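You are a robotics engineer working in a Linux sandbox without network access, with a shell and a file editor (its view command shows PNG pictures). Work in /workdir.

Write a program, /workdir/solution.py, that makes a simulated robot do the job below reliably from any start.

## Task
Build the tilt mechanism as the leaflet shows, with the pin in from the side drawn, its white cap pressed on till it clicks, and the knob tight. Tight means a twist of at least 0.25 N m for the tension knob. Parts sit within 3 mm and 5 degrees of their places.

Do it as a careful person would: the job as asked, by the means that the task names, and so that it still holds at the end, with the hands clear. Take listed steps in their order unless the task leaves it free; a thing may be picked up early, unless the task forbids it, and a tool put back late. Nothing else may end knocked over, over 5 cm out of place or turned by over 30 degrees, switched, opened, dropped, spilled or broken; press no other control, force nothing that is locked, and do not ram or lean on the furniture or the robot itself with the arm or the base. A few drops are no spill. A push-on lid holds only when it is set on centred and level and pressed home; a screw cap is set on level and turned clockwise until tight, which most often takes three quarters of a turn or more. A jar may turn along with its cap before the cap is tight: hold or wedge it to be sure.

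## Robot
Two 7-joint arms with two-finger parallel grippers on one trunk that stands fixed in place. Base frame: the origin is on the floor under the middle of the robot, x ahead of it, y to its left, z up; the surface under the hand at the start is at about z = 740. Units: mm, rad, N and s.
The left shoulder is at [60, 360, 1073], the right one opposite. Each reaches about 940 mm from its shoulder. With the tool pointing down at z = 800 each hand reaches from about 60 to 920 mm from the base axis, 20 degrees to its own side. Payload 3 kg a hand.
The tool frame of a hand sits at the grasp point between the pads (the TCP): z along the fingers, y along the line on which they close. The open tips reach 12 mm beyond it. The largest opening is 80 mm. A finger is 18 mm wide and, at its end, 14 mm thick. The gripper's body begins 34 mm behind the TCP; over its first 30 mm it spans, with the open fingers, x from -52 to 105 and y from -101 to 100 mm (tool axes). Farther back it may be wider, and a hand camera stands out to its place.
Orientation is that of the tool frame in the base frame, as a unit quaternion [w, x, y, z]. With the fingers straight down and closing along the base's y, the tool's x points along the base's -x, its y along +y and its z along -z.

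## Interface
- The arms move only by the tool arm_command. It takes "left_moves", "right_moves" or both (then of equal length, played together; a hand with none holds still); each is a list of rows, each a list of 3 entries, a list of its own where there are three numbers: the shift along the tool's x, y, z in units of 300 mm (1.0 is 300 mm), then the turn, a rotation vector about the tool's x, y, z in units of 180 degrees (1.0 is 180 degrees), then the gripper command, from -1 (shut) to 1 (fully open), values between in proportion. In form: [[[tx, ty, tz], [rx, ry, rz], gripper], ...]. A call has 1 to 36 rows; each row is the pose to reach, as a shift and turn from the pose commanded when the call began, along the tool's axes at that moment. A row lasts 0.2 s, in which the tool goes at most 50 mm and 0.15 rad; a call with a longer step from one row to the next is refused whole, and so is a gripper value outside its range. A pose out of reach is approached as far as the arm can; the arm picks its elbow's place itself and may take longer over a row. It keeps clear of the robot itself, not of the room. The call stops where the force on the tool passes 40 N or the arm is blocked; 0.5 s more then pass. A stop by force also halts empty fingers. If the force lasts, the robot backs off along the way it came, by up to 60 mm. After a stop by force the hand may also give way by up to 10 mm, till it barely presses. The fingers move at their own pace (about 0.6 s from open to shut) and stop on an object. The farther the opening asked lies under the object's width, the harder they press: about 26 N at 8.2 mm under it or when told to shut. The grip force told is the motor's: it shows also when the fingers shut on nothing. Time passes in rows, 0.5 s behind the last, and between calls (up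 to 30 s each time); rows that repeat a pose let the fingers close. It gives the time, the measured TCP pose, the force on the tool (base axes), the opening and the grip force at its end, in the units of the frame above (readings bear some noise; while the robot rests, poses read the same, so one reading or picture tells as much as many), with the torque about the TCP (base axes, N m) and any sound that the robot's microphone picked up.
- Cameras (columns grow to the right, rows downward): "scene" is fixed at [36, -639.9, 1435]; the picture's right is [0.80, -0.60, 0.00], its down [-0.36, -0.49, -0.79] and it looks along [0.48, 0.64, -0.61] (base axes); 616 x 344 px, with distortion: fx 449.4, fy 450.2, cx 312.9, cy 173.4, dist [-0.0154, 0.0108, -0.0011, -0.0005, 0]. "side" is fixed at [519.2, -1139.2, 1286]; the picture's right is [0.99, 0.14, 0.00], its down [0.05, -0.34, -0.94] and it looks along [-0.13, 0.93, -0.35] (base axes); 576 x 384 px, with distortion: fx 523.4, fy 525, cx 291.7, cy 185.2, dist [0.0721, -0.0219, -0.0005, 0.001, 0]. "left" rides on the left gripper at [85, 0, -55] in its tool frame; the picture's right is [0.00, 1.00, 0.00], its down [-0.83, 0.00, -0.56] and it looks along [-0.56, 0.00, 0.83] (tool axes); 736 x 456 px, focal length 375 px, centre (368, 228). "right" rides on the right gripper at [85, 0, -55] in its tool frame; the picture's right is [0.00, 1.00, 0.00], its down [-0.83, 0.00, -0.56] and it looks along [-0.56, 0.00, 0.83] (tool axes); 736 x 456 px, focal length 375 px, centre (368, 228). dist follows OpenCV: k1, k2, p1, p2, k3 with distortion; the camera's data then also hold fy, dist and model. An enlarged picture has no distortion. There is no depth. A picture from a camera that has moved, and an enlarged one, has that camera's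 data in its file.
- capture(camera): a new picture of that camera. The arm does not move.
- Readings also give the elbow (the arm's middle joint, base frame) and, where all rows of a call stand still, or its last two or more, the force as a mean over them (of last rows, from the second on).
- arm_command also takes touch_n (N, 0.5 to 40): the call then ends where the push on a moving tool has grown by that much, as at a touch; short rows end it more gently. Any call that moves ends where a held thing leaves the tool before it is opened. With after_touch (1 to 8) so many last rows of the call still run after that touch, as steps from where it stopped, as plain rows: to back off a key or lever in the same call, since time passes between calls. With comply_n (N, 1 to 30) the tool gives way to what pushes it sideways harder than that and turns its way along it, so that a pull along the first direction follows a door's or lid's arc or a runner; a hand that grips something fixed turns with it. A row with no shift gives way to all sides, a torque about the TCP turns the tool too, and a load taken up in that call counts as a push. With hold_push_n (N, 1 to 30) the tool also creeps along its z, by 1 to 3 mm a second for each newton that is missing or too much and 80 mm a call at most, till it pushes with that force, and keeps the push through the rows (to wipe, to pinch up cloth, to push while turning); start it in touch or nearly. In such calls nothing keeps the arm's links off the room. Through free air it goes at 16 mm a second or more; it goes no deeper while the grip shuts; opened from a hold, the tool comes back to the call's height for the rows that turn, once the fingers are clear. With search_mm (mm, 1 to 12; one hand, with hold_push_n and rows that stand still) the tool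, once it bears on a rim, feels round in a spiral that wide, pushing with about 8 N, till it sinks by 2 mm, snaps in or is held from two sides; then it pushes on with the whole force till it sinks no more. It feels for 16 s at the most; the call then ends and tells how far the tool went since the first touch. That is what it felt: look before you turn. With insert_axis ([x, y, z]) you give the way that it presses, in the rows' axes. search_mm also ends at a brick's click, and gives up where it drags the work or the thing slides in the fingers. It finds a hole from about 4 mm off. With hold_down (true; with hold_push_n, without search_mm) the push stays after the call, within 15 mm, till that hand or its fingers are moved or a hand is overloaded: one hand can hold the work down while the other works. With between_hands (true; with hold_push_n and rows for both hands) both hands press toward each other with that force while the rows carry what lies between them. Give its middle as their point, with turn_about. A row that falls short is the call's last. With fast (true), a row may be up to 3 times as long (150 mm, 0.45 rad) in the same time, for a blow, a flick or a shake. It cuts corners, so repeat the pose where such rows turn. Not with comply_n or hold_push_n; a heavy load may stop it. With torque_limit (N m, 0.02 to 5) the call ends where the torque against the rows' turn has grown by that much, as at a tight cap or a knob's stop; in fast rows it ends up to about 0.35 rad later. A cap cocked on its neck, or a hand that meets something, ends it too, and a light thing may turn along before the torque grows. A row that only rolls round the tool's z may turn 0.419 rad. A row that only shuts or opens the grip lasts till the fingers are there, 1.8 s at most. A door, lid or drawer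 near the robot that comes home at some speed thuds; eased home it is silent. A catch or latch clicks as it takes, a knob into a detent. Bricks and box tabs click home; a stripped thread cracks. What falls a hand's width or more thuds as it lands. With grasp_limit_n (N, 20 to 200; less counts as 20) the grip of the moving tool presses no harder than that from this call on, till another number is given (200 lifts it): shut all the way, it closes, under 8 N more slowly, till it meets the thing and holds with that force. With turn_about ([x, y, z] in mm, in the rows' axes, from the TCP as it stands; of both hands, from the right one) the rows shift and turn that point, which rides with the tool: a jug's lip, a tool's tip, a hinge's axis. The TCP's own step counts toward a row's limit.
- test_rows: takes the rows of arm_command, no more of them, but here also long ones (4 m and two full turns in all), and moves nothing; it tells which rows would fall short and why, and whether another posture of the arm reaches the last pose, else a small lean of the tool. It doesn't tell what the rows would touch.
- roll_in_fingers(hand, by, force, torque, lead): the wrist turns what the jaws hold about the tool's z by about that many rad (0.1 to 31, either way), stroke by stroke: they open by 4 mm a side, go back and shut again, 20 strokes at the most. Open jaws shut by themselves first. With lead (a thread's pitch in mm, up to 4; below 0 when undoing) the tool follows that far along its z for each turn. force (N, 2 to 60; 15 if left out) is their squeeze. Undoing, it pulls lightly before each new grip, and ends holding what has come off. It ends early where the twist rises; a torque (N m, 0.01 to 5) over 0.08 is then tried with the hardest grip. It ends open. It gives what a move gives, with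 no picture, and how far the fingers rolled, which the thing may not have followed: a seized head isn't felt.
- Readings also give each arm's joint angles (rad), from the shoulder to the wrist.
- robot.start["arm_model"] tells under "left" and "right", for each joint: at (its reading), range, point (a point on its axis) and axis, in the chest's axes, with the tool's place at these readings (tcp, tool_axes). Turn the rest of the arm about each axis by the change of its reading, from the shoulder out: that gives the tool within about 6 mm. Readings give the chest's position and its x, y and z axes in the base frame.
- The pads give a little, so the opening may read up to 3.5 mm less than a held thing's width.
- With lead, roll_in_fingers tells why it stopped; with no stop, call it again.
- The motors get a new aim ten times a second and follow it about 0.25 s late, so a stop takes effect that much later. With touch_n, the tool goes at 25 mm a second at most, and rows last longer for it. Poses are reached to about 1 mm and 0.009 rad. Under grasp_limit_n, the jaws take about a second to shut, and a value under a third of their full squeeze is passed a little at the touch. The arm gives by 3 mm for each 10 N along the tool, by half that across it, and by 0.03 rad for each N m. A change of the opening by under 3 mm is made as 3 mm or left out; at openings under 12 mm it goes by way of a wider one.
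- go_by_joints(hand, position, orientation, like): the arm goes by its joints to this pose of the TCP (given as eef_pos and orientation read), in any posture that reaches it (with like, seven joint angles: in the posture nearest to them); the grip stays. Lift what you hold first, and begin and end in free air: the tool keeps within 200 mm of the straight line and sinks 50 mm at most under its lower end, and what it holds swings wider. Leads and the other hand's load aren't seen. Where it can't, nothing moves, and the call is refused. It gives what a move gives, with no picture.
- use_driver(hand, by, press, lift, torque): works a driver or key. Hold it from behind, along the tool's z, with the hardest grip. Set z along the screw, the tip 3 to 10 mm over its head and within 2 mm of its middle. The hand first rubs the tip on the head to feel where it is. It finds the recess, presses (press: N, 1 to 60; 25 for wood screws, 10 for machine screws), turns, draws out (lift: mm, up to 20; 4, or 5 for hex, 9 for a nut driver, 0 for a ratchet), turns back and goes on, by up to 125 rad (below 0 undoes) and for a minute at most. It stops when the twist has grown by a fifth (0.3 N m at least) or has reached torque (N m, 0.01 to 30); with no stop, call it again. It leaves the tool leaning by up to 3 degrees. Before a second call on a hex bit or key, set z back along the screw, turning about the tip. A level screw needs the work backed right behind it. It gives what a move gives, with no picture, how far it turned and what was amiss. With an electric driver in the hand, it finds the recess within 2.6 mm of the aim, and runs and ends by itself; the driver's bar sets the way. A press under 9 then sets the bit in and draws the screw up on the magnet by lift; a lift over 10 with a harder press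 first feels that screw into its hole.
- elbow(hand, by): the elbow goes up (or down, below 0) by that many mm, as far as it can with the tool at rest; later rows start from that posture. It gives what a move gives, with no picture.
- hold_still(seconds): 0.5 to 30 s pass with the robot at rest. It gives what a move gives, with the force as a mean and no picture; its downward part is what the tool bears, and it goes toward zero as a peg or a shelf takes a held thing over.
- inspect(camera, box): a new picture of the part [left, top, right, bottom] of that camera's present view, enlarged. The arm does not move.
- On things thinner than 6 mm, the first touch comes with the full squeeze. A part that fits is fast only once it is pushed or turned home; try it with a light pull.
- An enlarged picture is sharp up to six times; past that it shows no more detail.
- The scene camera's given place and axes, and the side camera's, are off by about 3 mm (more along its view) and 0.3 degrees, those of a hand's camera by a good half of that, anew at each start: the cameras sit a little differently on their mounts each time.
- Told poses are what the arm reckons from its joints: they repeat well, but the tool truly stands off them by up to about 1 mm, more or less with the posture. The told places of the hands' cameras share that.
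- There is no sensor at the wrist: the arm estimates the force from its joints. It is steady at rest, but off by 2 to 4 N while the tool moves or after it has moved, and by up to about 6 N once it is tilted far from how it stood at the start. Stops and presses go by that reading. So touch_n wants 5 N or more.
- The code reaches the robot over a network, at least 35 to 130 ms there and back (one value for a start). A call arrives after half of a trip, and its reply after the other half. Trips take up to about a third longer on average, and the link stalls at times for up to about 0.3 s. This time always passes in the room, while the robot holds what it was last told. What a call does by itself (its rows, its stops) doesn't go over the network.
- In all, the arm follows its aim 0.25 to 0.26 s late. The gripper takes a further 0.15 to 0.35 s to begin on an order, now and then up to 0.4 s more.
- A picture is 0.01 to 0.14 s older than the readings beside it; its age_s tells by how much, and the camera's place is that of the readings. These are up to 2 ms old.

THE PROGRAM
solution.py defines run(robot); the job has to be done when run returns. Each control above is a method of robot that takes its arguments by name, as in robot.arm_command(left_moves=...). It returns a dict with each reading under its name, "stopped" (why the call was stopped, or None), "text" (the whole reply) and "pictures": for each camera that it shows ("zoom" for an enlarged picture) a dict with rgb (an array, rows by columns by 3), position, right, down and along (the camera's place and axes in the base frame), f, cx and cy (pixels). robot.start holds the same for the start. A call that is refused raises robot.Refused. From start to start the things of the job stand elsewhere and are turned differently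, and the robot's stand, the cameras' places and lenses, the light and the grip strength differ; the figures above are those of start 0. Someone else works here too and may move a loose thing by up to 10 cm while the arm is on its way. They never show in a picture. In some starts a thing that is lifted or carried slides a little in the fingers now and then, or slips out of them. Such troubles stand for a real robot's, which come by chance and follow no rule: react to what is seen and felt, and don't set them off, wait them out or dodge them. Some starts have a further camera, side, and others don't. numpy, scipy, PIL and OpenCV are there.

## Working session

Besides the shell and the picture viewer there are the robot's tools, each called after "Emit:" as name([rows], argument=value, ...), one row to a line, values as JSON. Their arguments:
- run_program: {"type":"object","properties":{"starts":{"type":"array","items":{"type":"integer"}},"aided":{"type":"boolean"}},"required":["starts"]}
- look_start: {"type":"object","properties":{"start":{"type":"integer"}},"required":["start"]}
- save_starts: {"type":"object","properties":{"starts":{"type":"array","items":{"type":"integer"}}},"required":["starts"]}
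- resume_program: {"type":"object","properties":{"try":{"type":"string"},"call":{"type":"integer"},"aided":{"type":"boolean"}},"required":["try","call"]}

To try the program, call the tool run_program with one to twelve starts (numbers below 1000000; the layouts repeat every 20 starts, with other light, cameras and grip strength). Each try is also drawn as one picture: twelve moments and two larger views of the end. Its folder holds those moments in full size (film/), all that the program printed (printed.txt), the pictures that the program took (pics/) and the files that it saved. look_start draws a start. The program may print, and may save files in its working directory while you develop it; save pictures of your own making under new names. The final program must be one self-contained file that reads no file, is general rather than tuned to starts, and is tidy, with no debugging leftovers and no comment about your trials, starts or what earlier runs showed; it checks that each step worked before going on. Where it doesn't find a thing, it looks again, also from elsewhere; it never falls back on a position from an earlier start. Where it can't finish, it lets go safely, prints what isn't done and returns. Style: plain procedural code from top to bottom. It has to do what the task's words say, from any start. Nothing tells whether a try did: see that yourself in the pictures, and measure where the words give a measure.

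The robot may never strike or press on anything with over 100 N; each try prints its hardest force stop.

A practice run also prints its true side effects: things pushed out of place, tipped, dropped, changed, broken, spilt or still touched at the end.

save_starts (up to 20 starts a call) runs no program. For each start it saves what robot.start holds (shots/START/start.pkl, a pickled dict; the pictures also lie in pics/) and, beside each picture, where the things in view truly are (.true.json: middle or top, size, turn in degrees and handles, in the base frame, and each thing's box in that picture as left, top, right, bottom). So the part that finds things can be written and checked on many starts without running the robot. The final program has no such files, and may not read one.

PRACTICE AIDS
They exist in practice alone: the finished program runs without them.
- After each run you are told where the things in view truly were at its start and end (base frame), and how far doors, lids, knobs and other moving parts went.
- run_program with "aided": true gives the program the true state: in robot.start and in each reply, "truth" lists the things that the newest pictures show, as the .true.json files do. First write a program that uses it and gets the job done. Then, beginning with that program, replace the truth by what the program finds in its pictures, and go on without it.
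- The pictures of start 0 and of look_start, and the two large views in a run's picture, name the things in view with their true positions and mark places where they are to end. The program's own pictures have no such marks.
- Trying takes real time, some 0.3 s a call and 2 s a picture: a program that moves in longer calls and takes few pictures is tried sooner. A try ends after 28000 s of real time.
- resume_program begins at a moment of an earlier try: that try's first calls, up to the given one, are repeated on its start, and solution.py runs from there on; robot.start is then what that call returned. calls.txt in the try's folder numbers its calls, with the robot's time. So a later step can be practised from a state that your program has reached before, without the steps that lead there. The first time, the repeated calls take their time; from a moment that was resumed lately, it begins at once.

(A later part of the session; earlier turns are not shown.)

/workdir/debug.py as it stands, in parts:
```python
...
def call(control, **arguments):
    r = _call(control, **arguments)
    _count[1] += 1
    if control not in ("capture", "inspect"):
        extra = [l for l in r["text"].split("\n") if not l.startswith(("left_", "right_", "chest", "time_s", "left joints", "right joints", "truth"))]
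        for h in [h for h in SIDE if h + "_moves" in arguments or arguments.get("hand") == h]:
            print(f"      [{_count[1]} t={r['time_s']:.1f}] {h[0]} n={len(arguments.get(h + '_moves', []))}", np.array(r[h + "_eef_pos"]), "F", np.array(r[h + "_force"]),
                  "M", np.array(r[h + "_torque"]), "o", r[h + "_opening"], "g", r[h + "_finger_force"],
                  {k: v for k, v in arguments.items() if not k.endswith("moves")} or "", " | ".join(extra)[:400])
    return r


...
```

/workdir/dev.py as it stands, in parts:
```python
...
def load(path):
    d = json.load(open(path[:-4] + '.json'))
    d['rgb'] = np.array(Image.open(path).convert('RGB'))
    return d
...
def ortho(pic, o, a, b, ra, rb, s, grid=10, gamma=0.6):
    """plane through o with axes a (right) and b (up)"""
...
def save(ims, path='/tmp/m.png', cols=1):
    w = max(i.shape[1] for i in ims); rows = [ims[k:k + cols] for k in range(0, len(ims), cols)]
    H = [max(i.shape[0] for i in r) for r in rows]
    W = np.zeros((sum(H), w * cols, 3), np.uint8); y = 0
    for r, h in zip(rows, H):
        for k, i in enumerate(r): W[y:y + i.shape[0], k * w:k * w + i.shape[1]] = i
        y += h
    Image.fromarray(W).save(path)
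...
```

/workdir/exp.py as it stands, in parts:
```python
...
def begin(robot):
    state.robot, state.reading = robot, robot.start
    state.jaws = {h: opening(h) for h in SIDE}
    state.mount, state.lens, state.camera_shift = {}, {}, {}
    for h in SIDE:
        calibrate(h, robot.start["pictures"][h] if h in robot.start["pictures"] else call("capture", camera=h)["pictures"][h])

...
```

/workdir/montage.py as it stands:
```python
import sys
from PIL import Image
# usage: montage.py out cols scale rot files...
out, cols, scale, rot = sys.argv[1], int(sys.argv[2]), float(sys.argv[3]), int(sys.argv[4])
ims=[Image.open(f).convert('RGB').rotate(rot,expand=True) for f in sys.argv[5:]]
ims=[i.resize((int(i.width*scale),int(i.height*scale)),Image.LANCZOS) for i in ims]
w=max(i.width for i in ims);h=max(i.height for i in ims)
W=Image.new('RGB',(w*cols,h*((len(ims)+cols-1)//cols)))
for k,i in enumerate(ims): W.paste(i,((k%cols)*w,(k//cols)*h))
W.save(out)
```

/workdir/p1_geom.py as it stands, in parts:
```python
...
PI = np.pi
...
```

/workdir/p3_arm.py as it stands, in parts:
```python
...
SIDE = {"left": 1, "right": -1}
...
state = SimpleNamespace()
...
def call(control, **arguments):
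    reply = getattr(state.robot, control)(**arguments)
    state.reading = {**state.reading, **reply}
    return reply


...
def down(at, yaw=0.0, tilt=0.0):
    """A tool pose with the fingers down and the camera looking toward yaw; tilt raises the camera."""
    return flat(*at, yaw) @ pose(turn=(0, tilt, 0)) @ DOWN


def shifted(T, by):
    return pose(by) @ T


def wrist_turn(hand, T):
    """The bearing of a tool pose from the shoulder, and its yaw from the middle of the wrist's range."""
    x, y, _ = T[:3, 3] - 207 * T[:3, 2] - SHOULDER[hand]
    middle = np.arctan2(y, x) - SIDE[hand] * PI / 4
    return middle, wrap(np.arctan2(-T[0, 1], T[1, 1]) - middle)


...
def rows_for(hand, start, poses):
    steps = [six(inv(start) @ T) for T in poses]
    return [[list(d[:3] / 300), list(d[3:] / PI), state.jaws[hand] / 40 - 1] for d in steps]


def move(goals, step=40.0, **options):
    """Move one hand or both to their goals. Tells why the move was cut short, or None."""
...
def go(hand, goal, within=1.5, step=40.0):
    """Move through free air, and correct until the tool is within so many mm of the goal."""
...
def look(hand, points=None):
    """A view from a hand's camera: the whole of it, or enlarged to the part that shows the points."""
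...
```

Emit:
resume_program(try="007_start3", call=112, aided=true)

```text
start 3: the program crashed; ended at 132 s after 11 calls; force stops 0; side effects: none; picture: runs/008_start3/film.png
truly, at the start (base frame, mm): seat plate middle [585.0, 72.0, 791.0], turned -1.0 degrees; rubber stop middle [474.0, 87.0, 745.0], turned -68.0 degrees; rubber stop middle [499.0, 256.0, 745.0], turned 161.0 degrees; rocker housing middle [713.0, 360.0, 770.0], turned -150.0 degrees; pivot pin middle [594.0, 352.0, 770.0], turned 0.0 degrees; spring cup middle [594.0, -132.0, 745.0], turned -74.0 degrees; tilt spring middle [688.0, -101.0, 760.0], turned 147.0 degrees; spring cover middle [718.0, -166.0, 753.0], turned 88.0 degrees; pin cap middle [507.0, -140.0, 769.0], turned 180.0 degrees; tension knob middle [585.0, -239.0, 754.0], turned 11.0 degrees
truly, at the end (base frame, mm): seat plate middle [640.0, 49.0, 791.0], turned -90.0 degrees; rubber stop middle [574.0, 49.0, 752.0], turned 161.0 degrees; rocker housing middle [646.0, 50.0, 787.0], turned -90.0 degrees; pivot pin middle [594.0, 352.0, 770.0], turned 0.0 degrees; spring cup middle [594.0, -132.0, 745.0], turned -74.0 degrees; tilt spring middle [688.0, -101.0, 760.0], turned 147.0 degrees; spring cover middle [718.0, -166.0, 753.0], turned 88.0 degrees; pin cap middle [507.0, -140.0, 769.0], turned 180.0 degrees; tension knob middle [585.0, -239.0, 754.0], turned 11.0 degrees; folding rule middle [995.0, 460.0, 757.0], turned -80.0 degrees
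   fit 001 other share 0.75 at [381.08 418.76 999.48] yaw -179.8 moved [-0.68 -0.34 -0.38 -0.06 -0.02  0.08]
   fit 002 other share 0.78 at [ 378.75 -421.27  999.71] yaw -179.9 moved [ 1.15 -1.57  0.19  0.04 -0.03  0.  ]
      [5 t=125.2] l n=1 [379.3 419.8 999.5] F [-3.9  0.5  0.3] M [-0.09 -0.28 -0.07] o 37.8 g 0.0  
      [6 t=128.4] l n=13 [594.1 394.  919.1] F [-4.4  0.4  0.5] M [-0.19 -0.34 -0.02] o 37.8 g 0.0  
      [7 t=129.4] l n=2 [593.4 392.6 845. ] F [-3.3 -0.1  0.5] M [ 0.02 -0.21  0.  ] o 37.8 g 0.1  
      [8 t=130.2] l n=1 [594.9 394.2 843.3] F [-3.4  0.   0. ] M [ 0.   -0.41  0.01] o 37.8 g 0.0  
      [9 t=131.0] l n=1 [593.5 393.3 844.2] F [-2.7  0.2 -1. ] M [-0.06 -0.09 -0.02] o 37.8 g 0.0  
   fit 003 pin share 0.84 at [594.98 380.09 770.28] yaw -90.0 moved [ 0.91  0.98  0.28  0.    0.03 -0.01]
      [11 t=132.2] l n=2 [594.  393.3 826.2] F [-2.2  1.6 -0.9] M [-0.32 -0.08  0.14] o 37.8 g 0.1  the left forearm leant on something, up to 23 N | stops so far: 1 | stopped in row 2 (left hand): the arm was blocked; the commanded pose is now the measured one
Traceback (most recent call last):
  File "solution.py", line 508, in run
    Hp = pick("left", "pin", true_pose("pin"), (-12.5, 0, 4), yaw_of, tilt, 18, lift=60)
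  File "solution.py", line 457, in pick
    go(hand, shifted(grip(T), (0, 0, 15)), 0.5)
    ~~^^^^^^^^^^^^^^^^^^^^^^^^^^^^^^^^^^^^^^^^^
  File "solution.py", line 378, in go
    raise NotDone(f"the {hand} hand was stopped: {stopped}")
<run_path>.NotDone: the left hand was stopped: stopped in row 2 (left hand): the arm was blocked; the commanded pose is now the measured one
```

View /workdir/runs/008_start3/film.png

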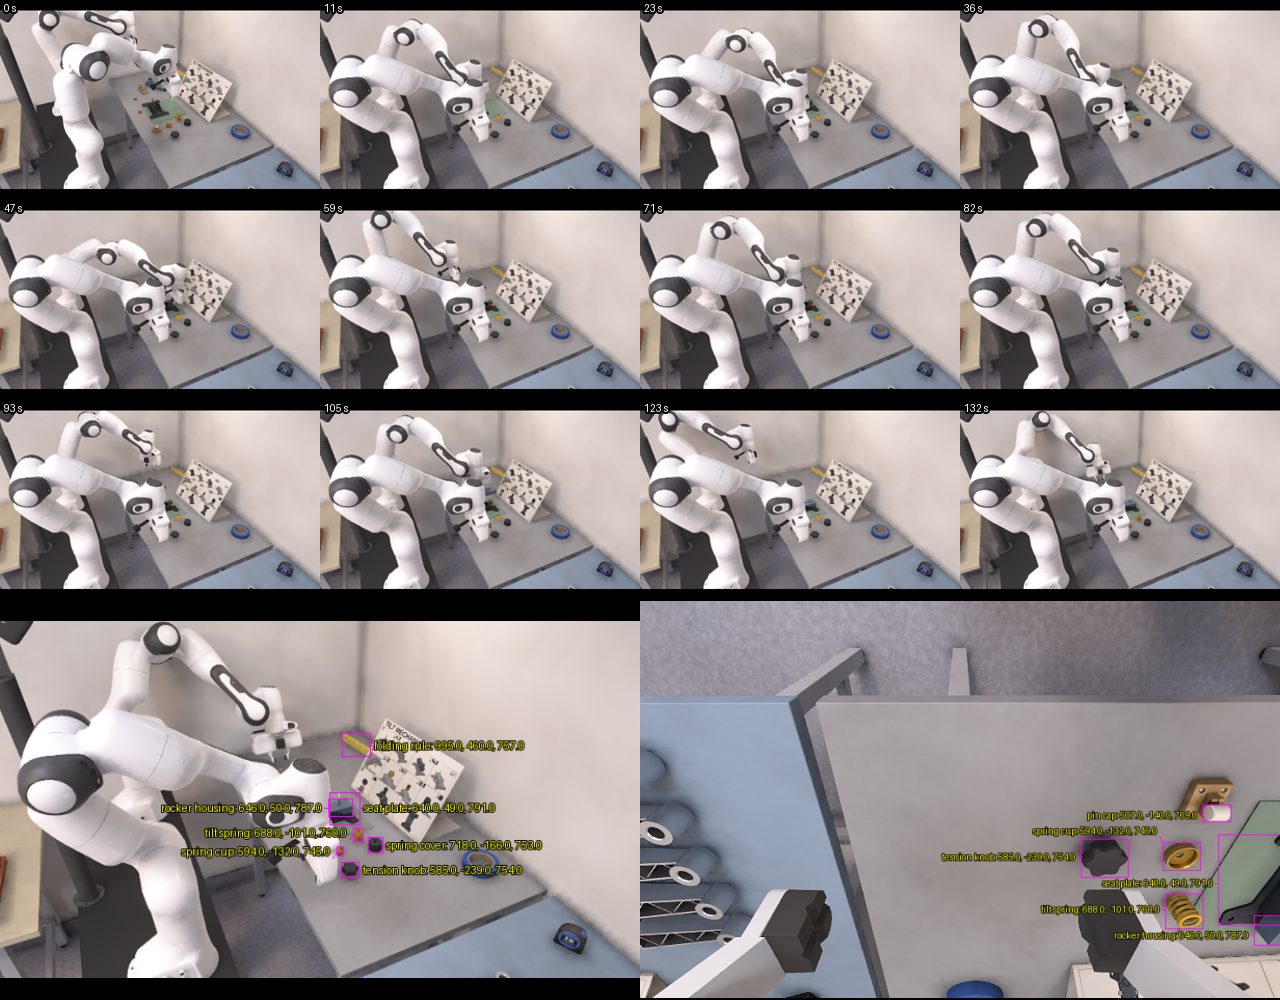

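```bash
cd /workdir && ls runs/008_start3 runs/008_start3/film; cat runs/008_start3/calls.txt | tail -15; python - <<'E'
import pickle
d=pickle.load(open('shots/3/start.pkl','rb'))
print(d['arm_model']); print({k:v for k,v in d.items() if k not in('pictures','arm_model','text')})
E
```

```text
runs/008_start3:
calls.txt
film
film.png
fit_001_0.jpg
fit_002_0.jpg
fit_003_0.jpg
pics
printed.txt
solution.py

runs/008_start3/film:
00_0s.png
01_11s.png
02_23s.png
03_36s.png
04_47s.png
05_59s.png
06_71s.png
07_82s.png
08_93s.png
09_105s.png
10_123s.png
11_132s.png
109 118.0 s arm_command
110 118.8 s arm_command
111 122.8 s arm_command
112 122.9 s capture
113 123.0 s capture
114 123.2 s capture
115 123.4 s capture
116 123.5 s capture
117 125.2 s arm_command
118 128.4 s arm_command
119 129.4 s arm_command
120 130.2 s arm_command
121 131.0 s arm_command
122 131.1 s inspect
123 132.2 s arm_command
{'left': {'at': [0.0089, -0.28135, -0.00052, 2.30052, 0.0, 1.12225, 0.0089], 'range': [[-2.86234, 2.86234], [-1.72788, 1.72788], [-2.86234, 2.86234], [0.10472, 3.03687], [-2.86234, 2.86234], [-0.57596, 3.12414], [-3.64774, 2.07694]], 'point': [[60.0, 360.0, 0.0], [60.0, 360.0, 0.0], [-27.7, 360.8, 303.6], [51.5, 360.1, 326.5], [433.3, 356.9, 234.4], [433.3, 356.9, 234.4], [521.3, 356.1, 127.4]], 'axis': [[0.0, 0.0, -1.0], [0.0089, 1.0, 0.0], [0.2776, -0.0025, -0.9607], [0.0085, 1.0, -0.0001], [-0.9011, 0.0077, 0.4335], [0.0085, 1.0, -0.0001], [-0.0002, 0.0001, 1.0]], 'slides': [False, False, False, False, False, False, False], 'tcp': [521.3, 356.1, 27.4], 'tool_axes': [[-1.0, -0.0005, -0.0002], [-0.0005, 1.0, -0.0001], [0.0002, -0.0001, -1.0]]}, 'right': {'at': [0.22934, -0.03089, 0.10088, 2.18288, 0.00349, 0.98943, 0.32725], 'range': [[-2.86234, 2.86234], [-1.72788, 1.72788], [-2.86234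, 2.86234], [0.10472, 3.03687], [-2.86234, 2.86234], [-0.57596, 3.12414], [-3.64774, 2.07694]], 'point': [[60.0, -360.0, 0.0], [60.0, -360.0, 0.0], [50.5, -362.2, 315.8], [128.5, -335.5, 318.4], [475.1, -217.1, 176.5], [475.1, -217.1, 176.5], [558.4, -188.8, 69.5]], 'axis': [[0.0, 0.0, 1.0], [-0.2274, 0.9738, 0.0], [-0.0301, -0.007, 0.9995], [-0.3242, 0.946, -0.0031], [0.7911, 0.2694, -0.5492], [-0.3224, 0.9466, -0.0002], [0.0001, -0.0002, -1.0]], 'slides': [False, False, False, False, False, False, False], 'tcp': [558.4, -188.8, -30.5], 'tool_axes': [[-1.0, -0.0011, -0.0001], [-0.0011, 1.0, -0.0002], [0.0001, -0.0002, -1.0]]}}
{'stopped': None, 'time_s': 0.0, 'left_eef_pos': [521.2, 356.3, 1100.4], 'left_orientation': [0.0, -0.001, 1.0, 0.0], 'left_force': [0.0, 0.0, 0.0], 'left_torque': [0.0, 0.0, 0.0], 'left_opening': 80.0, 'left_finger_force': 0.0, 'left_joint angles': [0.009, -0.281, 0.0, 2.3, 0.0, 1.122, 0.009], 'left_elbow': [51.0, 359.9, 1399.1], 'right_eef_pos': [558.6, -188.4, 1042.4], 'right_orientation': [0.0, -0.001, 1.0, 0.0], 'right_force': [0.0, 0.0, 0.0], 'right_torque': [0.0, 0.0, 0.0], 'right_opening': 80.0, 'right_finger_force': 0.0, 'right_joint angles': [0.229, -0.031, 0.101, 2.183, 0.003, 0.99, 0.326], 'right_elbow': [129.1, -334.9, 1390.9], 'chest position': [0.0, 0.0, 1073.0], 'chest axes': [[1.0, 0.0004, 0.0], [-0.0004, 1.0, 0.0], [0.0, 0.0, 1.0]]}
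```

```bash
cd /workdir && python montage.py /tmp/m.png 2 1.2 0 runs/008_start3/film/11_132s.png runs/008_start3/pics/*side.png | head; ls runs/008_start3/pics; python montage.py /tmp/m2.png 5 0.4 180 $(for i in $(seq 0 19); do ls shots/$i/pics/*left.png; done)
```

```text
133_side.json
133_side.png
134_left.json
134_left.png
135_right.json
135_right.png
136_side.json
136_side.png
137_side.json
137_side.png
144_zoom.json
144_zoom.png
```

View /tmp/m.png

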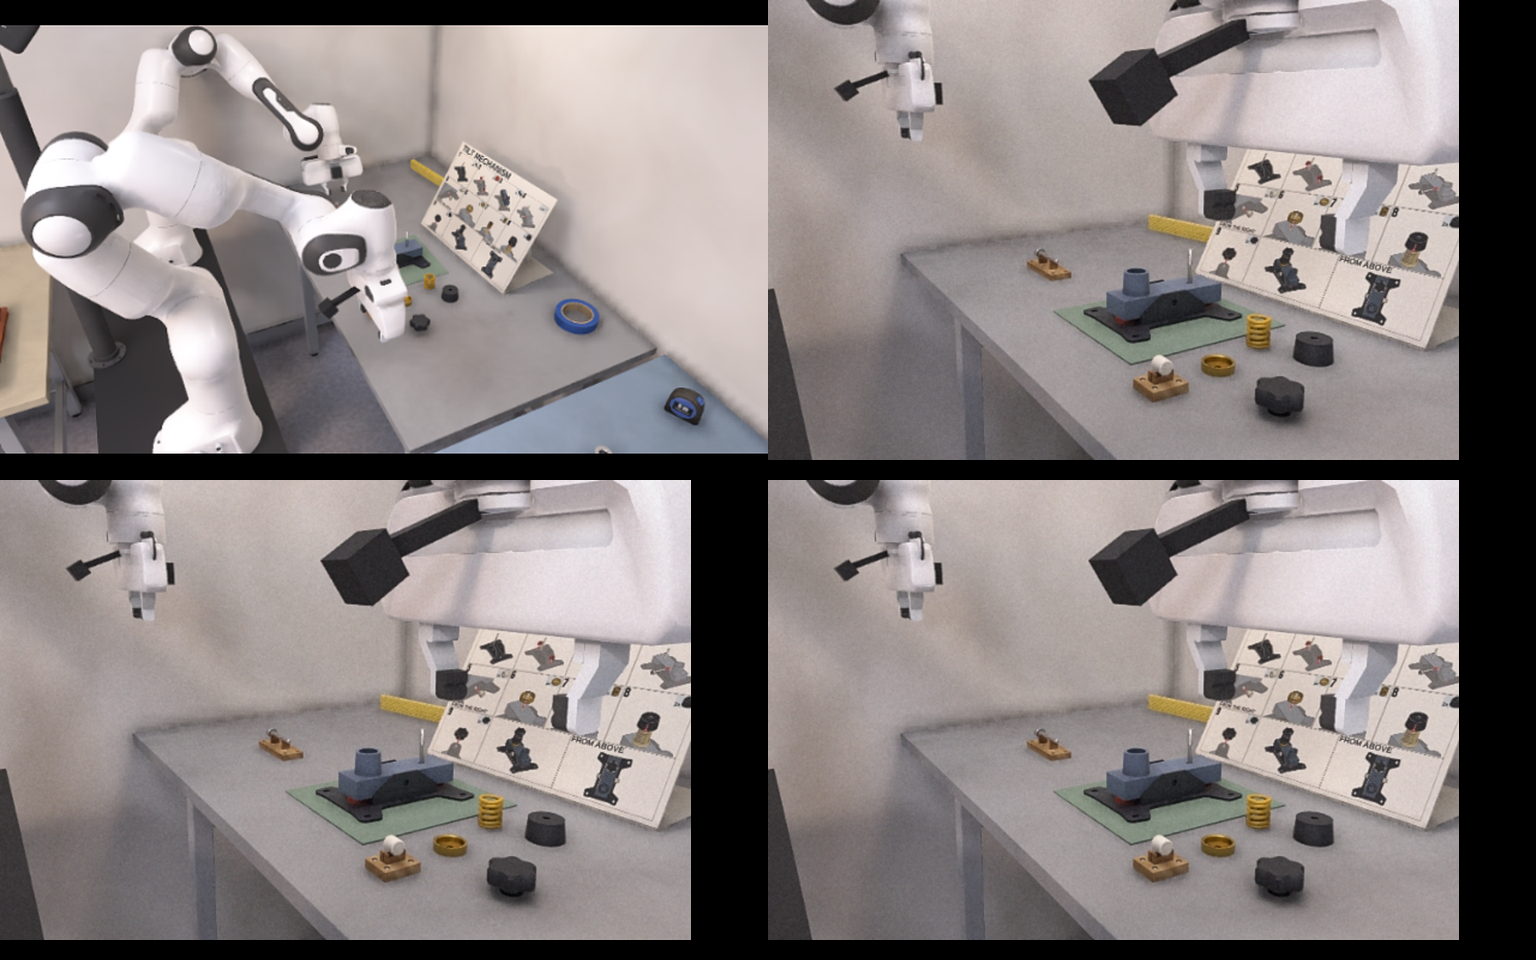

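View /tmp/m2.png

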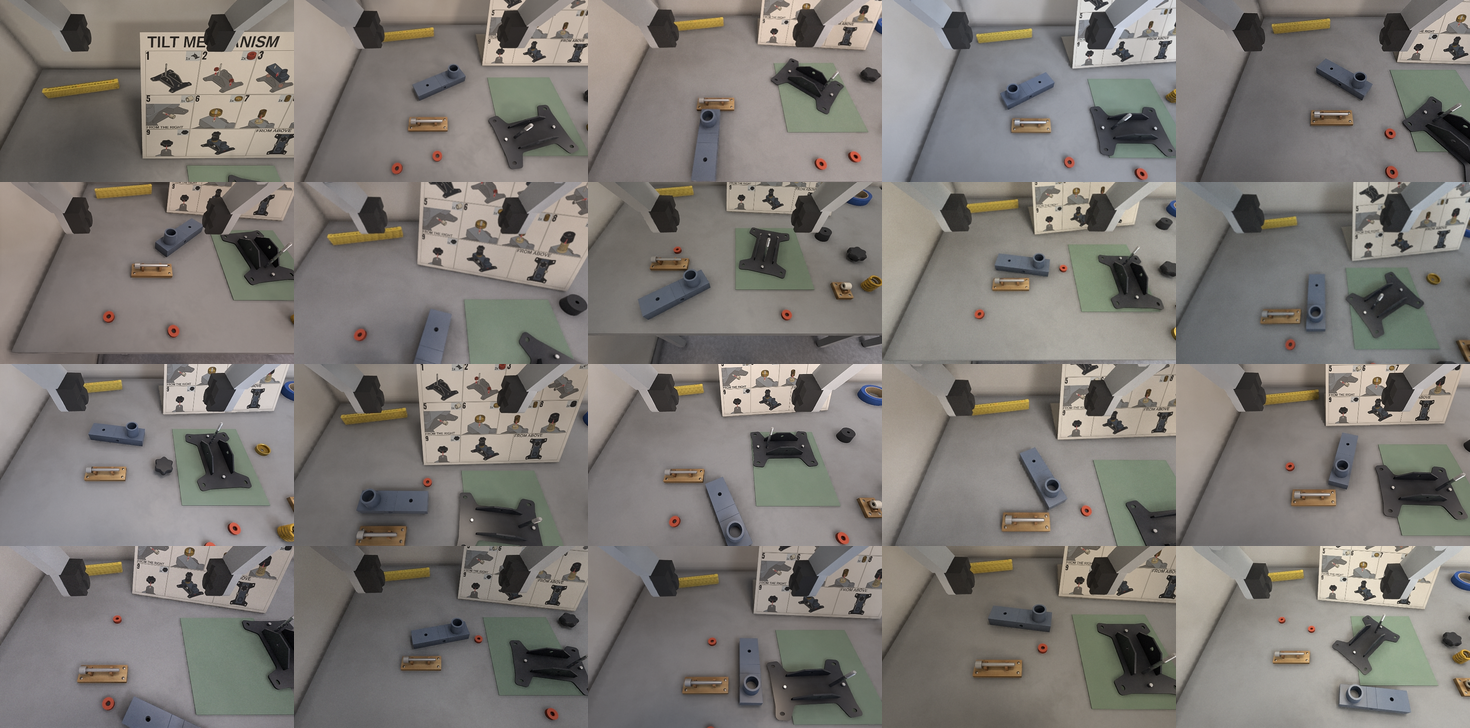

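```bash
cd /workdir && cat > t5.py <<'E'
from dev import *
import glob
ims=[]
for s in (3,5,7,10):
    f=glob.glob(f'shots/{s}/pics/*left.png')[0]
    tr=[]
    for g in glob.glob(f'shots/{s}/pics/*.true.json'):
        t=json.load(open(g)); tr+= t if isinstance(t,list) else t.get('things',t)
    pin=[t for t in tr if t['name']=='pivot pin'][0]['centre']
    print(s,pin)
    ims.append(ortho(load(f),(pin[0],pin[1],740),(0,-1,0),(1,0,0),(-350,500),(-300,550),0.85,50))
save(ims,cols=2)
E
python t5.py
```

```text
3 [594.0, 352.0, 770.0]
5 [595.0, 352.0, 770.0]
7 [645.0, 452.0, 770.0]
10 [645.0, 452.0, 770.0]
```

View /tmp/m.png

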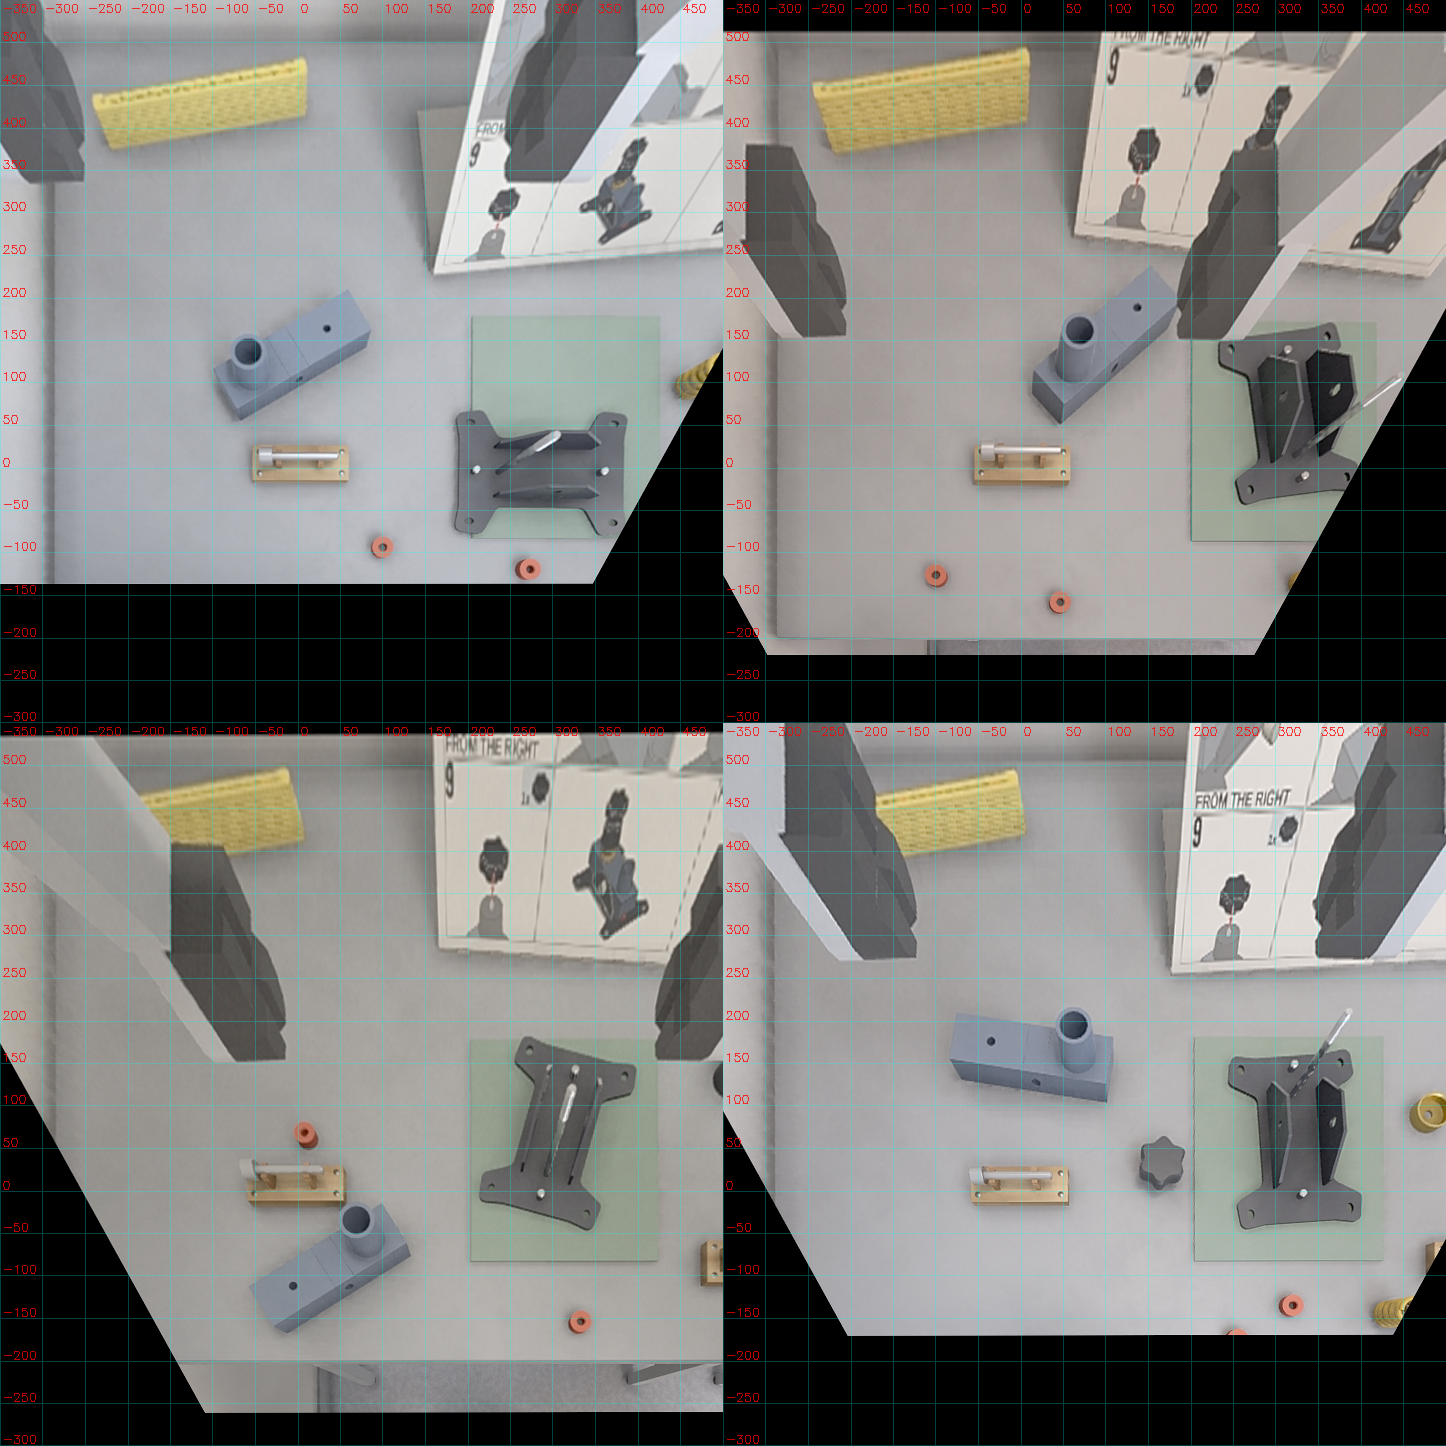

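```bash
cd /workdir
python - <<'E'
s=open('debug.py').read()
s=s.replace('''"g", r[h + "_finger_force"],''','''"g", r[h + "_finger_force"], "E", np.array(r[h + "_elbow"]).round(), "q", np.array(r[h + "_joint angles"]),''')
open('debug.py','w').write(s)
E
cat > body.py <<'E'

def run(robot):
    begin(robot)
    call("hold_still", seconds=0.5)
    print(state.reading["text"])
    call("capture", camera="side"); call("capture", camera="scene")
    go("right", down((450, -250, 1000), PI / 2, -0.9))
    look("right")
E
cat p1_geom.py p2_parts.py p3_arm.py exp.py body.py debug.py > solution.py
```

```text
(no output)
```

Emit:
resume_program(try="008_start3", call=123, aided=true)

```text
start 3: the program crashed; ended at 136 s after 6 calls; force stops 0; side effects: none; picture: runs/009_start3/film.png
truly, at the start (base frame, mm): seat plate middle [585.0, 72.0, 791.0], turned -1.0 degrees; rubber stop middle [474.0, 87.0, 745.0], turned -68.0 degrees; rubber stop middle [499.0, 256.0, 745.0], turned 161.0 degrees; rocker housing middle [713.0, 360.0, 770.0], turned -150.0 degrees; pivot pin middle [594.0, 352.0, 770.0], turned 0.0 degrees; spring cup middle [594.0, -132.0, 745.0], turned -74.0 degrees; tilt spring middle [688.0, -101.0, 760.0], turned 147.0 degrees; spring cover middle [718.0, -166.0, 753.0], turned 88.0 degrees; pin cap middle [507.0, -140.0, 769.0], turned 180.0 degrees; tension knob middle [585.0, -239.0, 754.0], turned 11.0 degrees
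truly, at the end (base frame, mm): seat plate middle [640.0, 49.0, 791.0], turned -90.0 degrees; rubber stop middle [574.0, 49.0, 752.0], turned 161.0 degrees; rocker housing middle [646.0, 50.0, 787.0], turned -90.0 degrees; pivot pin middle [594.0, 352.0, 770.0], turned 0.0 degrees; spring cup middle [594.0, -132.0, 745.0], turned -74.0 degrees; tilt spring middle [688.0, -101.0, 760.0], turned 147.0 degrees; spring cover middle [718.0, -166.0, 753.0], turned 88.0 degrees; pin cap middle [507.0, -140.0, 769.0], turned 180.0 degrees; tension knob middle [585.0, -239.0, 754.0], turned 11.0 degrees; folding rule middle [995.0, 460.0, 757.0], turned -80.0 degrees
   fit 001 other share 0.79 at [594.05 391.48 827.11] yaw 89.6 moved [-1.86 -0.04 -0.12 -0.06 -0.04  0.02]
   fit 002 other share 0.77 at [ 378.94 -421.52  999.51] yaw -179.9 moved [ 0.96 -1.52  0.19  0.02 -0.03  0.02]
time_s: 133.6
left_eef_pos: [594.0, 393.1, 826.4]
left_orientation: [0.115, 0.699, 0.696, -0.117]
left_force: [-2.2, 1.6, -0.9]
left_mean force: [-2.2, 1.61, -0.89]
left_torque: [-0.32, -0.09, 0.12]
left_opening: 37.8
left_finger_force: 0.2
left_joint angles: [2.077, -0.66, -2.246, 2.227, -0.332, 0.586, -1.552]
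left_elbow: [230.1, 533.9, 1291.3]
right_eef_pos: [379.9, -420.0, 999.7]
right_orientation: [0.0, -0.001, 1.0, 0.0]
right_force: [-0.1, -0.2, -1.6]
right_mean force: [-0.09, -0.19, -1.66]
right_torque: [-0.05, -0.04, -0.12]
right_opening: 80.0
right_finger_force: 0.0
right_joint angles: [-0.021, -0.627, -0.175, 2.852, -0.131, 0.915, -0.086]
right_elbow: [-60.1, -372.0, 1377.0]
the left forearm leant on something, up to 11 N
chest position: [0.1, -0.5, 1073.0]
chest axes: [[1.0, 0.0, -0.0001], [0.0, 1.0, 0.0005], [0.0001, -0.0005, 1.0]]
stops so far: 1
      [6 t=135.8] r n=14 [ 408.5 -348.6  999.7] F [ 0.   2.8 -2.2] M [-0.26  0.08 -0.08] o 80.0 g 0.0 E [ -75. -437. 1360.] q [ 0.3  -0.72 -0.41  2.99 -0.05  0.53 -0.68]  the left forearm leant on something, up to 41 N | hardest press of base, trunk or arm so far: 41 N | stops so far: 2 | stopped in row 8 (left hand): the arm was blocked (forearm on something outside); the commanded pose is now the measured one
Traceback (most recent call last):
  File "solution.py", line 508, in run
    go("right", down((450, -250, 1000), PI / 2, -0.9))
    ~~^^^^^^^^^^^^^^^^^^^^^^^^^^^^^^^^^^^^^^^^^^^^^^^^
  File "solution.py", line 378, in go
    raise NotDone(f"the {hand} hand was stopped: {stopped}")
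<run_path>.NotDone: the right hand was stopped: stopped in row 8 (left hand): the arm was blocked (forearm on something outside); the commanded pose is now the measured one
```

```bash
cd /workdir
cat > body.py <<'E'

def by_joints(hand, T, like):
    x, y, z, w = Rotation.from_matrix(T[:3, :3]).as_quat()
    try:
        return call("go_by_joints", hand=hand, position=list(T[:3, 3]), orientation=[w, x, y, z], like=list(like))
    except Exception as e:
        print("refused", e)

def like_for(hand, T):
    middle, turn = wrist_turn(hand, T)
    az = middle + SIDE[hand] * PI / 4
    return [-SIDE[hand] * az, 0.3, 0, 1.9, 0, 1.2, SIDE[hand] * (turn - SIDE[hand] * PI / 4)]

def idle(hand, n):
    call("arm_command", **{hand + "_moves": rows_for(hand, np.eye(4), [np.eye(4)] * n)})

def run(robot):
    begin(robot)
    h = "right"
    for at, yaw, tilt in [((600, -360, 930), 0, 0), ((600, -360, 930), PI / 2, 0), ((600, -360, 930), PI / 2, -0.33), ((600, -360, 930), -PI / 2, 0), ((600, -360, 930), 3, 0),
                          ((450, -360, 930), PI / 2, -0.33), ((350, -360, 930), PI / 2, -0.33), ((350, -360, 930), -PI/2, 0)]:
        print("----", at, yaw, tilt)
        T = down(at, yaw, tilt)
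        by_joints(h, T, like_for(h, T))
        idle(h, 1); idle(h, 10); idle(h, 30)
        move({h: shifted(T, (0, 0, -110))})
        idle(h, 30)
        call("elbow", hand=h, by=100)
        idle(h, 10)
        move({h: T})
E
cat p1_geom.py p2_parts.py p3_arm.py exp.py body.py debug.py > solution.py
```

```text
(no output)
```

Emit:
run_program(starts=[2], aided=true)

```text
start 2: the program ran to its end; ended at 203 s after 72 calls; force stops 0; side effects: none; picture: runs/010_start2/film.png
truly, at the start (base frame, mm): seat plate middle [726.0, 155.0, 791.0], turned 139.0 degrees; rubber stop middle [497.0, 99.0, 745.0], turned -119.0 degrees; rubber stop middle [481.0, 187.0, 745.0], turned 85.0 degrees; rocker housing middle [532.0, 461.0, 770.0], turned 89.0 degrees; pivot pin middle [645.0, 452.0, 770.0], turned 0.0 degrees; spring cup middle [588.0, -168.0, 745.0], turned 51.0 degrees; tilt spring middle [660.0, -127.0, 760.0], turned 156.0 degrees; spring cover middle [772.0, -203.0, 753.0], turned 126.0 degrees; pin cap middle [557.0, -40.0, 769.0], turned 180.0 degrees; tension knob middle [750.0, -59.0, 754.0], turned 34.0 degrees
truly, at the end (base frame, mm): seat plate middle [726.0, 155.0, 791.0], turned 139.0 degrees; rubber stop middle [497.0, 99.0, 745.0], turned -119.0 degrees; rubber stop middle [481.0, 187.0, 745.0], turned 85.0 degrees; rocker housing middle [532.0, 461.0, 770.0], turned 89.0 degrees; pivot pin middle [645.0, 452.0, 770.0], turned 0.0 degrees; spring cup middle [588.0, -168.0, 745.0], turned 51.0 degrees; tilt spring middle [660.0, -127.0, 760.0], turned 156.0 degrees; spring cover middle [772.0, -203.0, 753.0], turned 126.0 degrees; pin cap middle [557.0, -40.0, 769.0], turned 180.0 degrees; tension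 knob middle [750.0, -59.0, 754.0], turned 34.0 degrees; stool leg middle [510.0, -727.0, 760.0], turned 90.0 degrees
[ 128. -352. 1392.] q [-0.46 -0.05  0.47  2.95  1.01  0.42 -2.53] {'hand': 'right', 'by': 100} right hand out of reach, approached as far as the arm can: row 1
      [62 t=174.3] r n=10 [ 350.4 -359.8  820. ] F [ 2.1 -0.9  2. ] M [0.03 0.28 0.12] o 80.0 g 0.1 E [ 128. -352. 1392.] q [-0.46 -0.05  0.47  2.95  1.01  0.42 -2.53]  
      [63 t=175.5] r n=3 [ 349.7 -360.6  929.7] F [ 1.6  1.1 -0.1] M [-0.1   0.2  -0.12] o 80.0 g 0.3 E [ -17. -273. 1378.] q [-0.53 -0.58  0.45  2.98  0.75  0.91 -2.25]  
---- (350, -360, 930) -1.5707963267948966 0
      [64 t=180.7] r n=0 [ 350.1 -359.9  930.1] F [ 1.7 -0.4  1.2] M [-0.08  0.26 -0.14] o 80.0 g 0.0 E [ -43. -217. 1348.] q [-0.61 -0.73  0.78  3.    0.69  0.84  1.1 ] {'hand': 'right', 'position': [np.float64(350.0), np.float64(-360.0), np.float64(930.0)], 'orientation': [np.float64(4.329780281177467e-17), np.float64(0.7071067811865475), np.float64(0.7071067811865477), np.float64(-4.3297802811774664e-17)], 'like': [np.float64(0.0), 0.3, 0, 1.9, 0, 1.2, np.float64(1.5707963267948966)]} 
      [65 t=181.4] r n=1 [ 350.1 -360.   930. ] F [ 1.7 -0.5  1.2] M [-0.07  0.26 -0.14] o 80.0 g 0.1 E [ -43. -217. 1348.] q [-0.61 -0.73  0.78  3.    0.69  0.84  1.09]  
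      [66 t=183.9] r n=10 [ 350.1 -360.   930. ] F [ 1.7 -0.5  1.2] M [-0.07  0.26 -0.14] o 80.0 g 0.0 E [ -43. -217. 1348.] q [-0.61 -0.73  0.78  3.    0.69  0.84  1.09]  
      [67 t=190.5] r n=30 [ 350.1 -360.   930. ] F [ 1.7 -0.5  1.1] M [-0.07  0.26 -0.15] o 80.0 g 0.0 E [ -43. -217. 1348.] q [-0.61 -0.73  0.78  3.    0.69  0.84  1.09]  
      [68 t=191.7] r n=3 [ 350.5 -360.1  820.2] F [1.5 0.9 1.3] M [-0.01  0.12 -0.11] o 80.0 g 0.1 E [ 121. -318. 1391.] q [-0.93 -0.11  1.1   3.03  0.55  0.19  1.21]  
      [69 t=198.3] r n=30 [ 350.5 -360.1  820.2] F [1.4 0.9 1.1] M [-0.03  0.12 -0.08] o 80.0 g 0.0 E [ 121. -319. 1391.] q [-0.93 -0.11  1.1   3.03  0.54  0.18  1.21]  
      [70 t=199.1] r n=0 [ 350.5 -360.1  820.2] F [1.3 1.  1.1] M [-0.03  0.12 -0.08] o 80.0 g 0.1 E [ 121. -319. 1391.] q [-0.93 -0.11  1.1   3.03  0.54  0.18  1.21] {'hand': 'right', 'by': 100} right hand out of reach, approached as far as the arm can: row 1
      [71 t=201.7] r n=10 [ 350.5 -360.1  820.2] F [1.3 0.9 1. ] M [-0.03  0.12 -0.08] o 80.0 g 0.1 E [ 121. -319. 1391.] q [-0.93 -0.11  1.1   3.03  0.54  0.18  1.21]  
      [72 t=202.8] r n=3 [ 349.5 -359.4  929.6] F [ 0.8 -0.3 -0.2] M [-0.26  0.17 -0.03] o 80.0 g 0.1 E [ -45. -213. 1345.] q [-0.62 -0.74  0.8   3.    0.71  0.84  1.09]
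```

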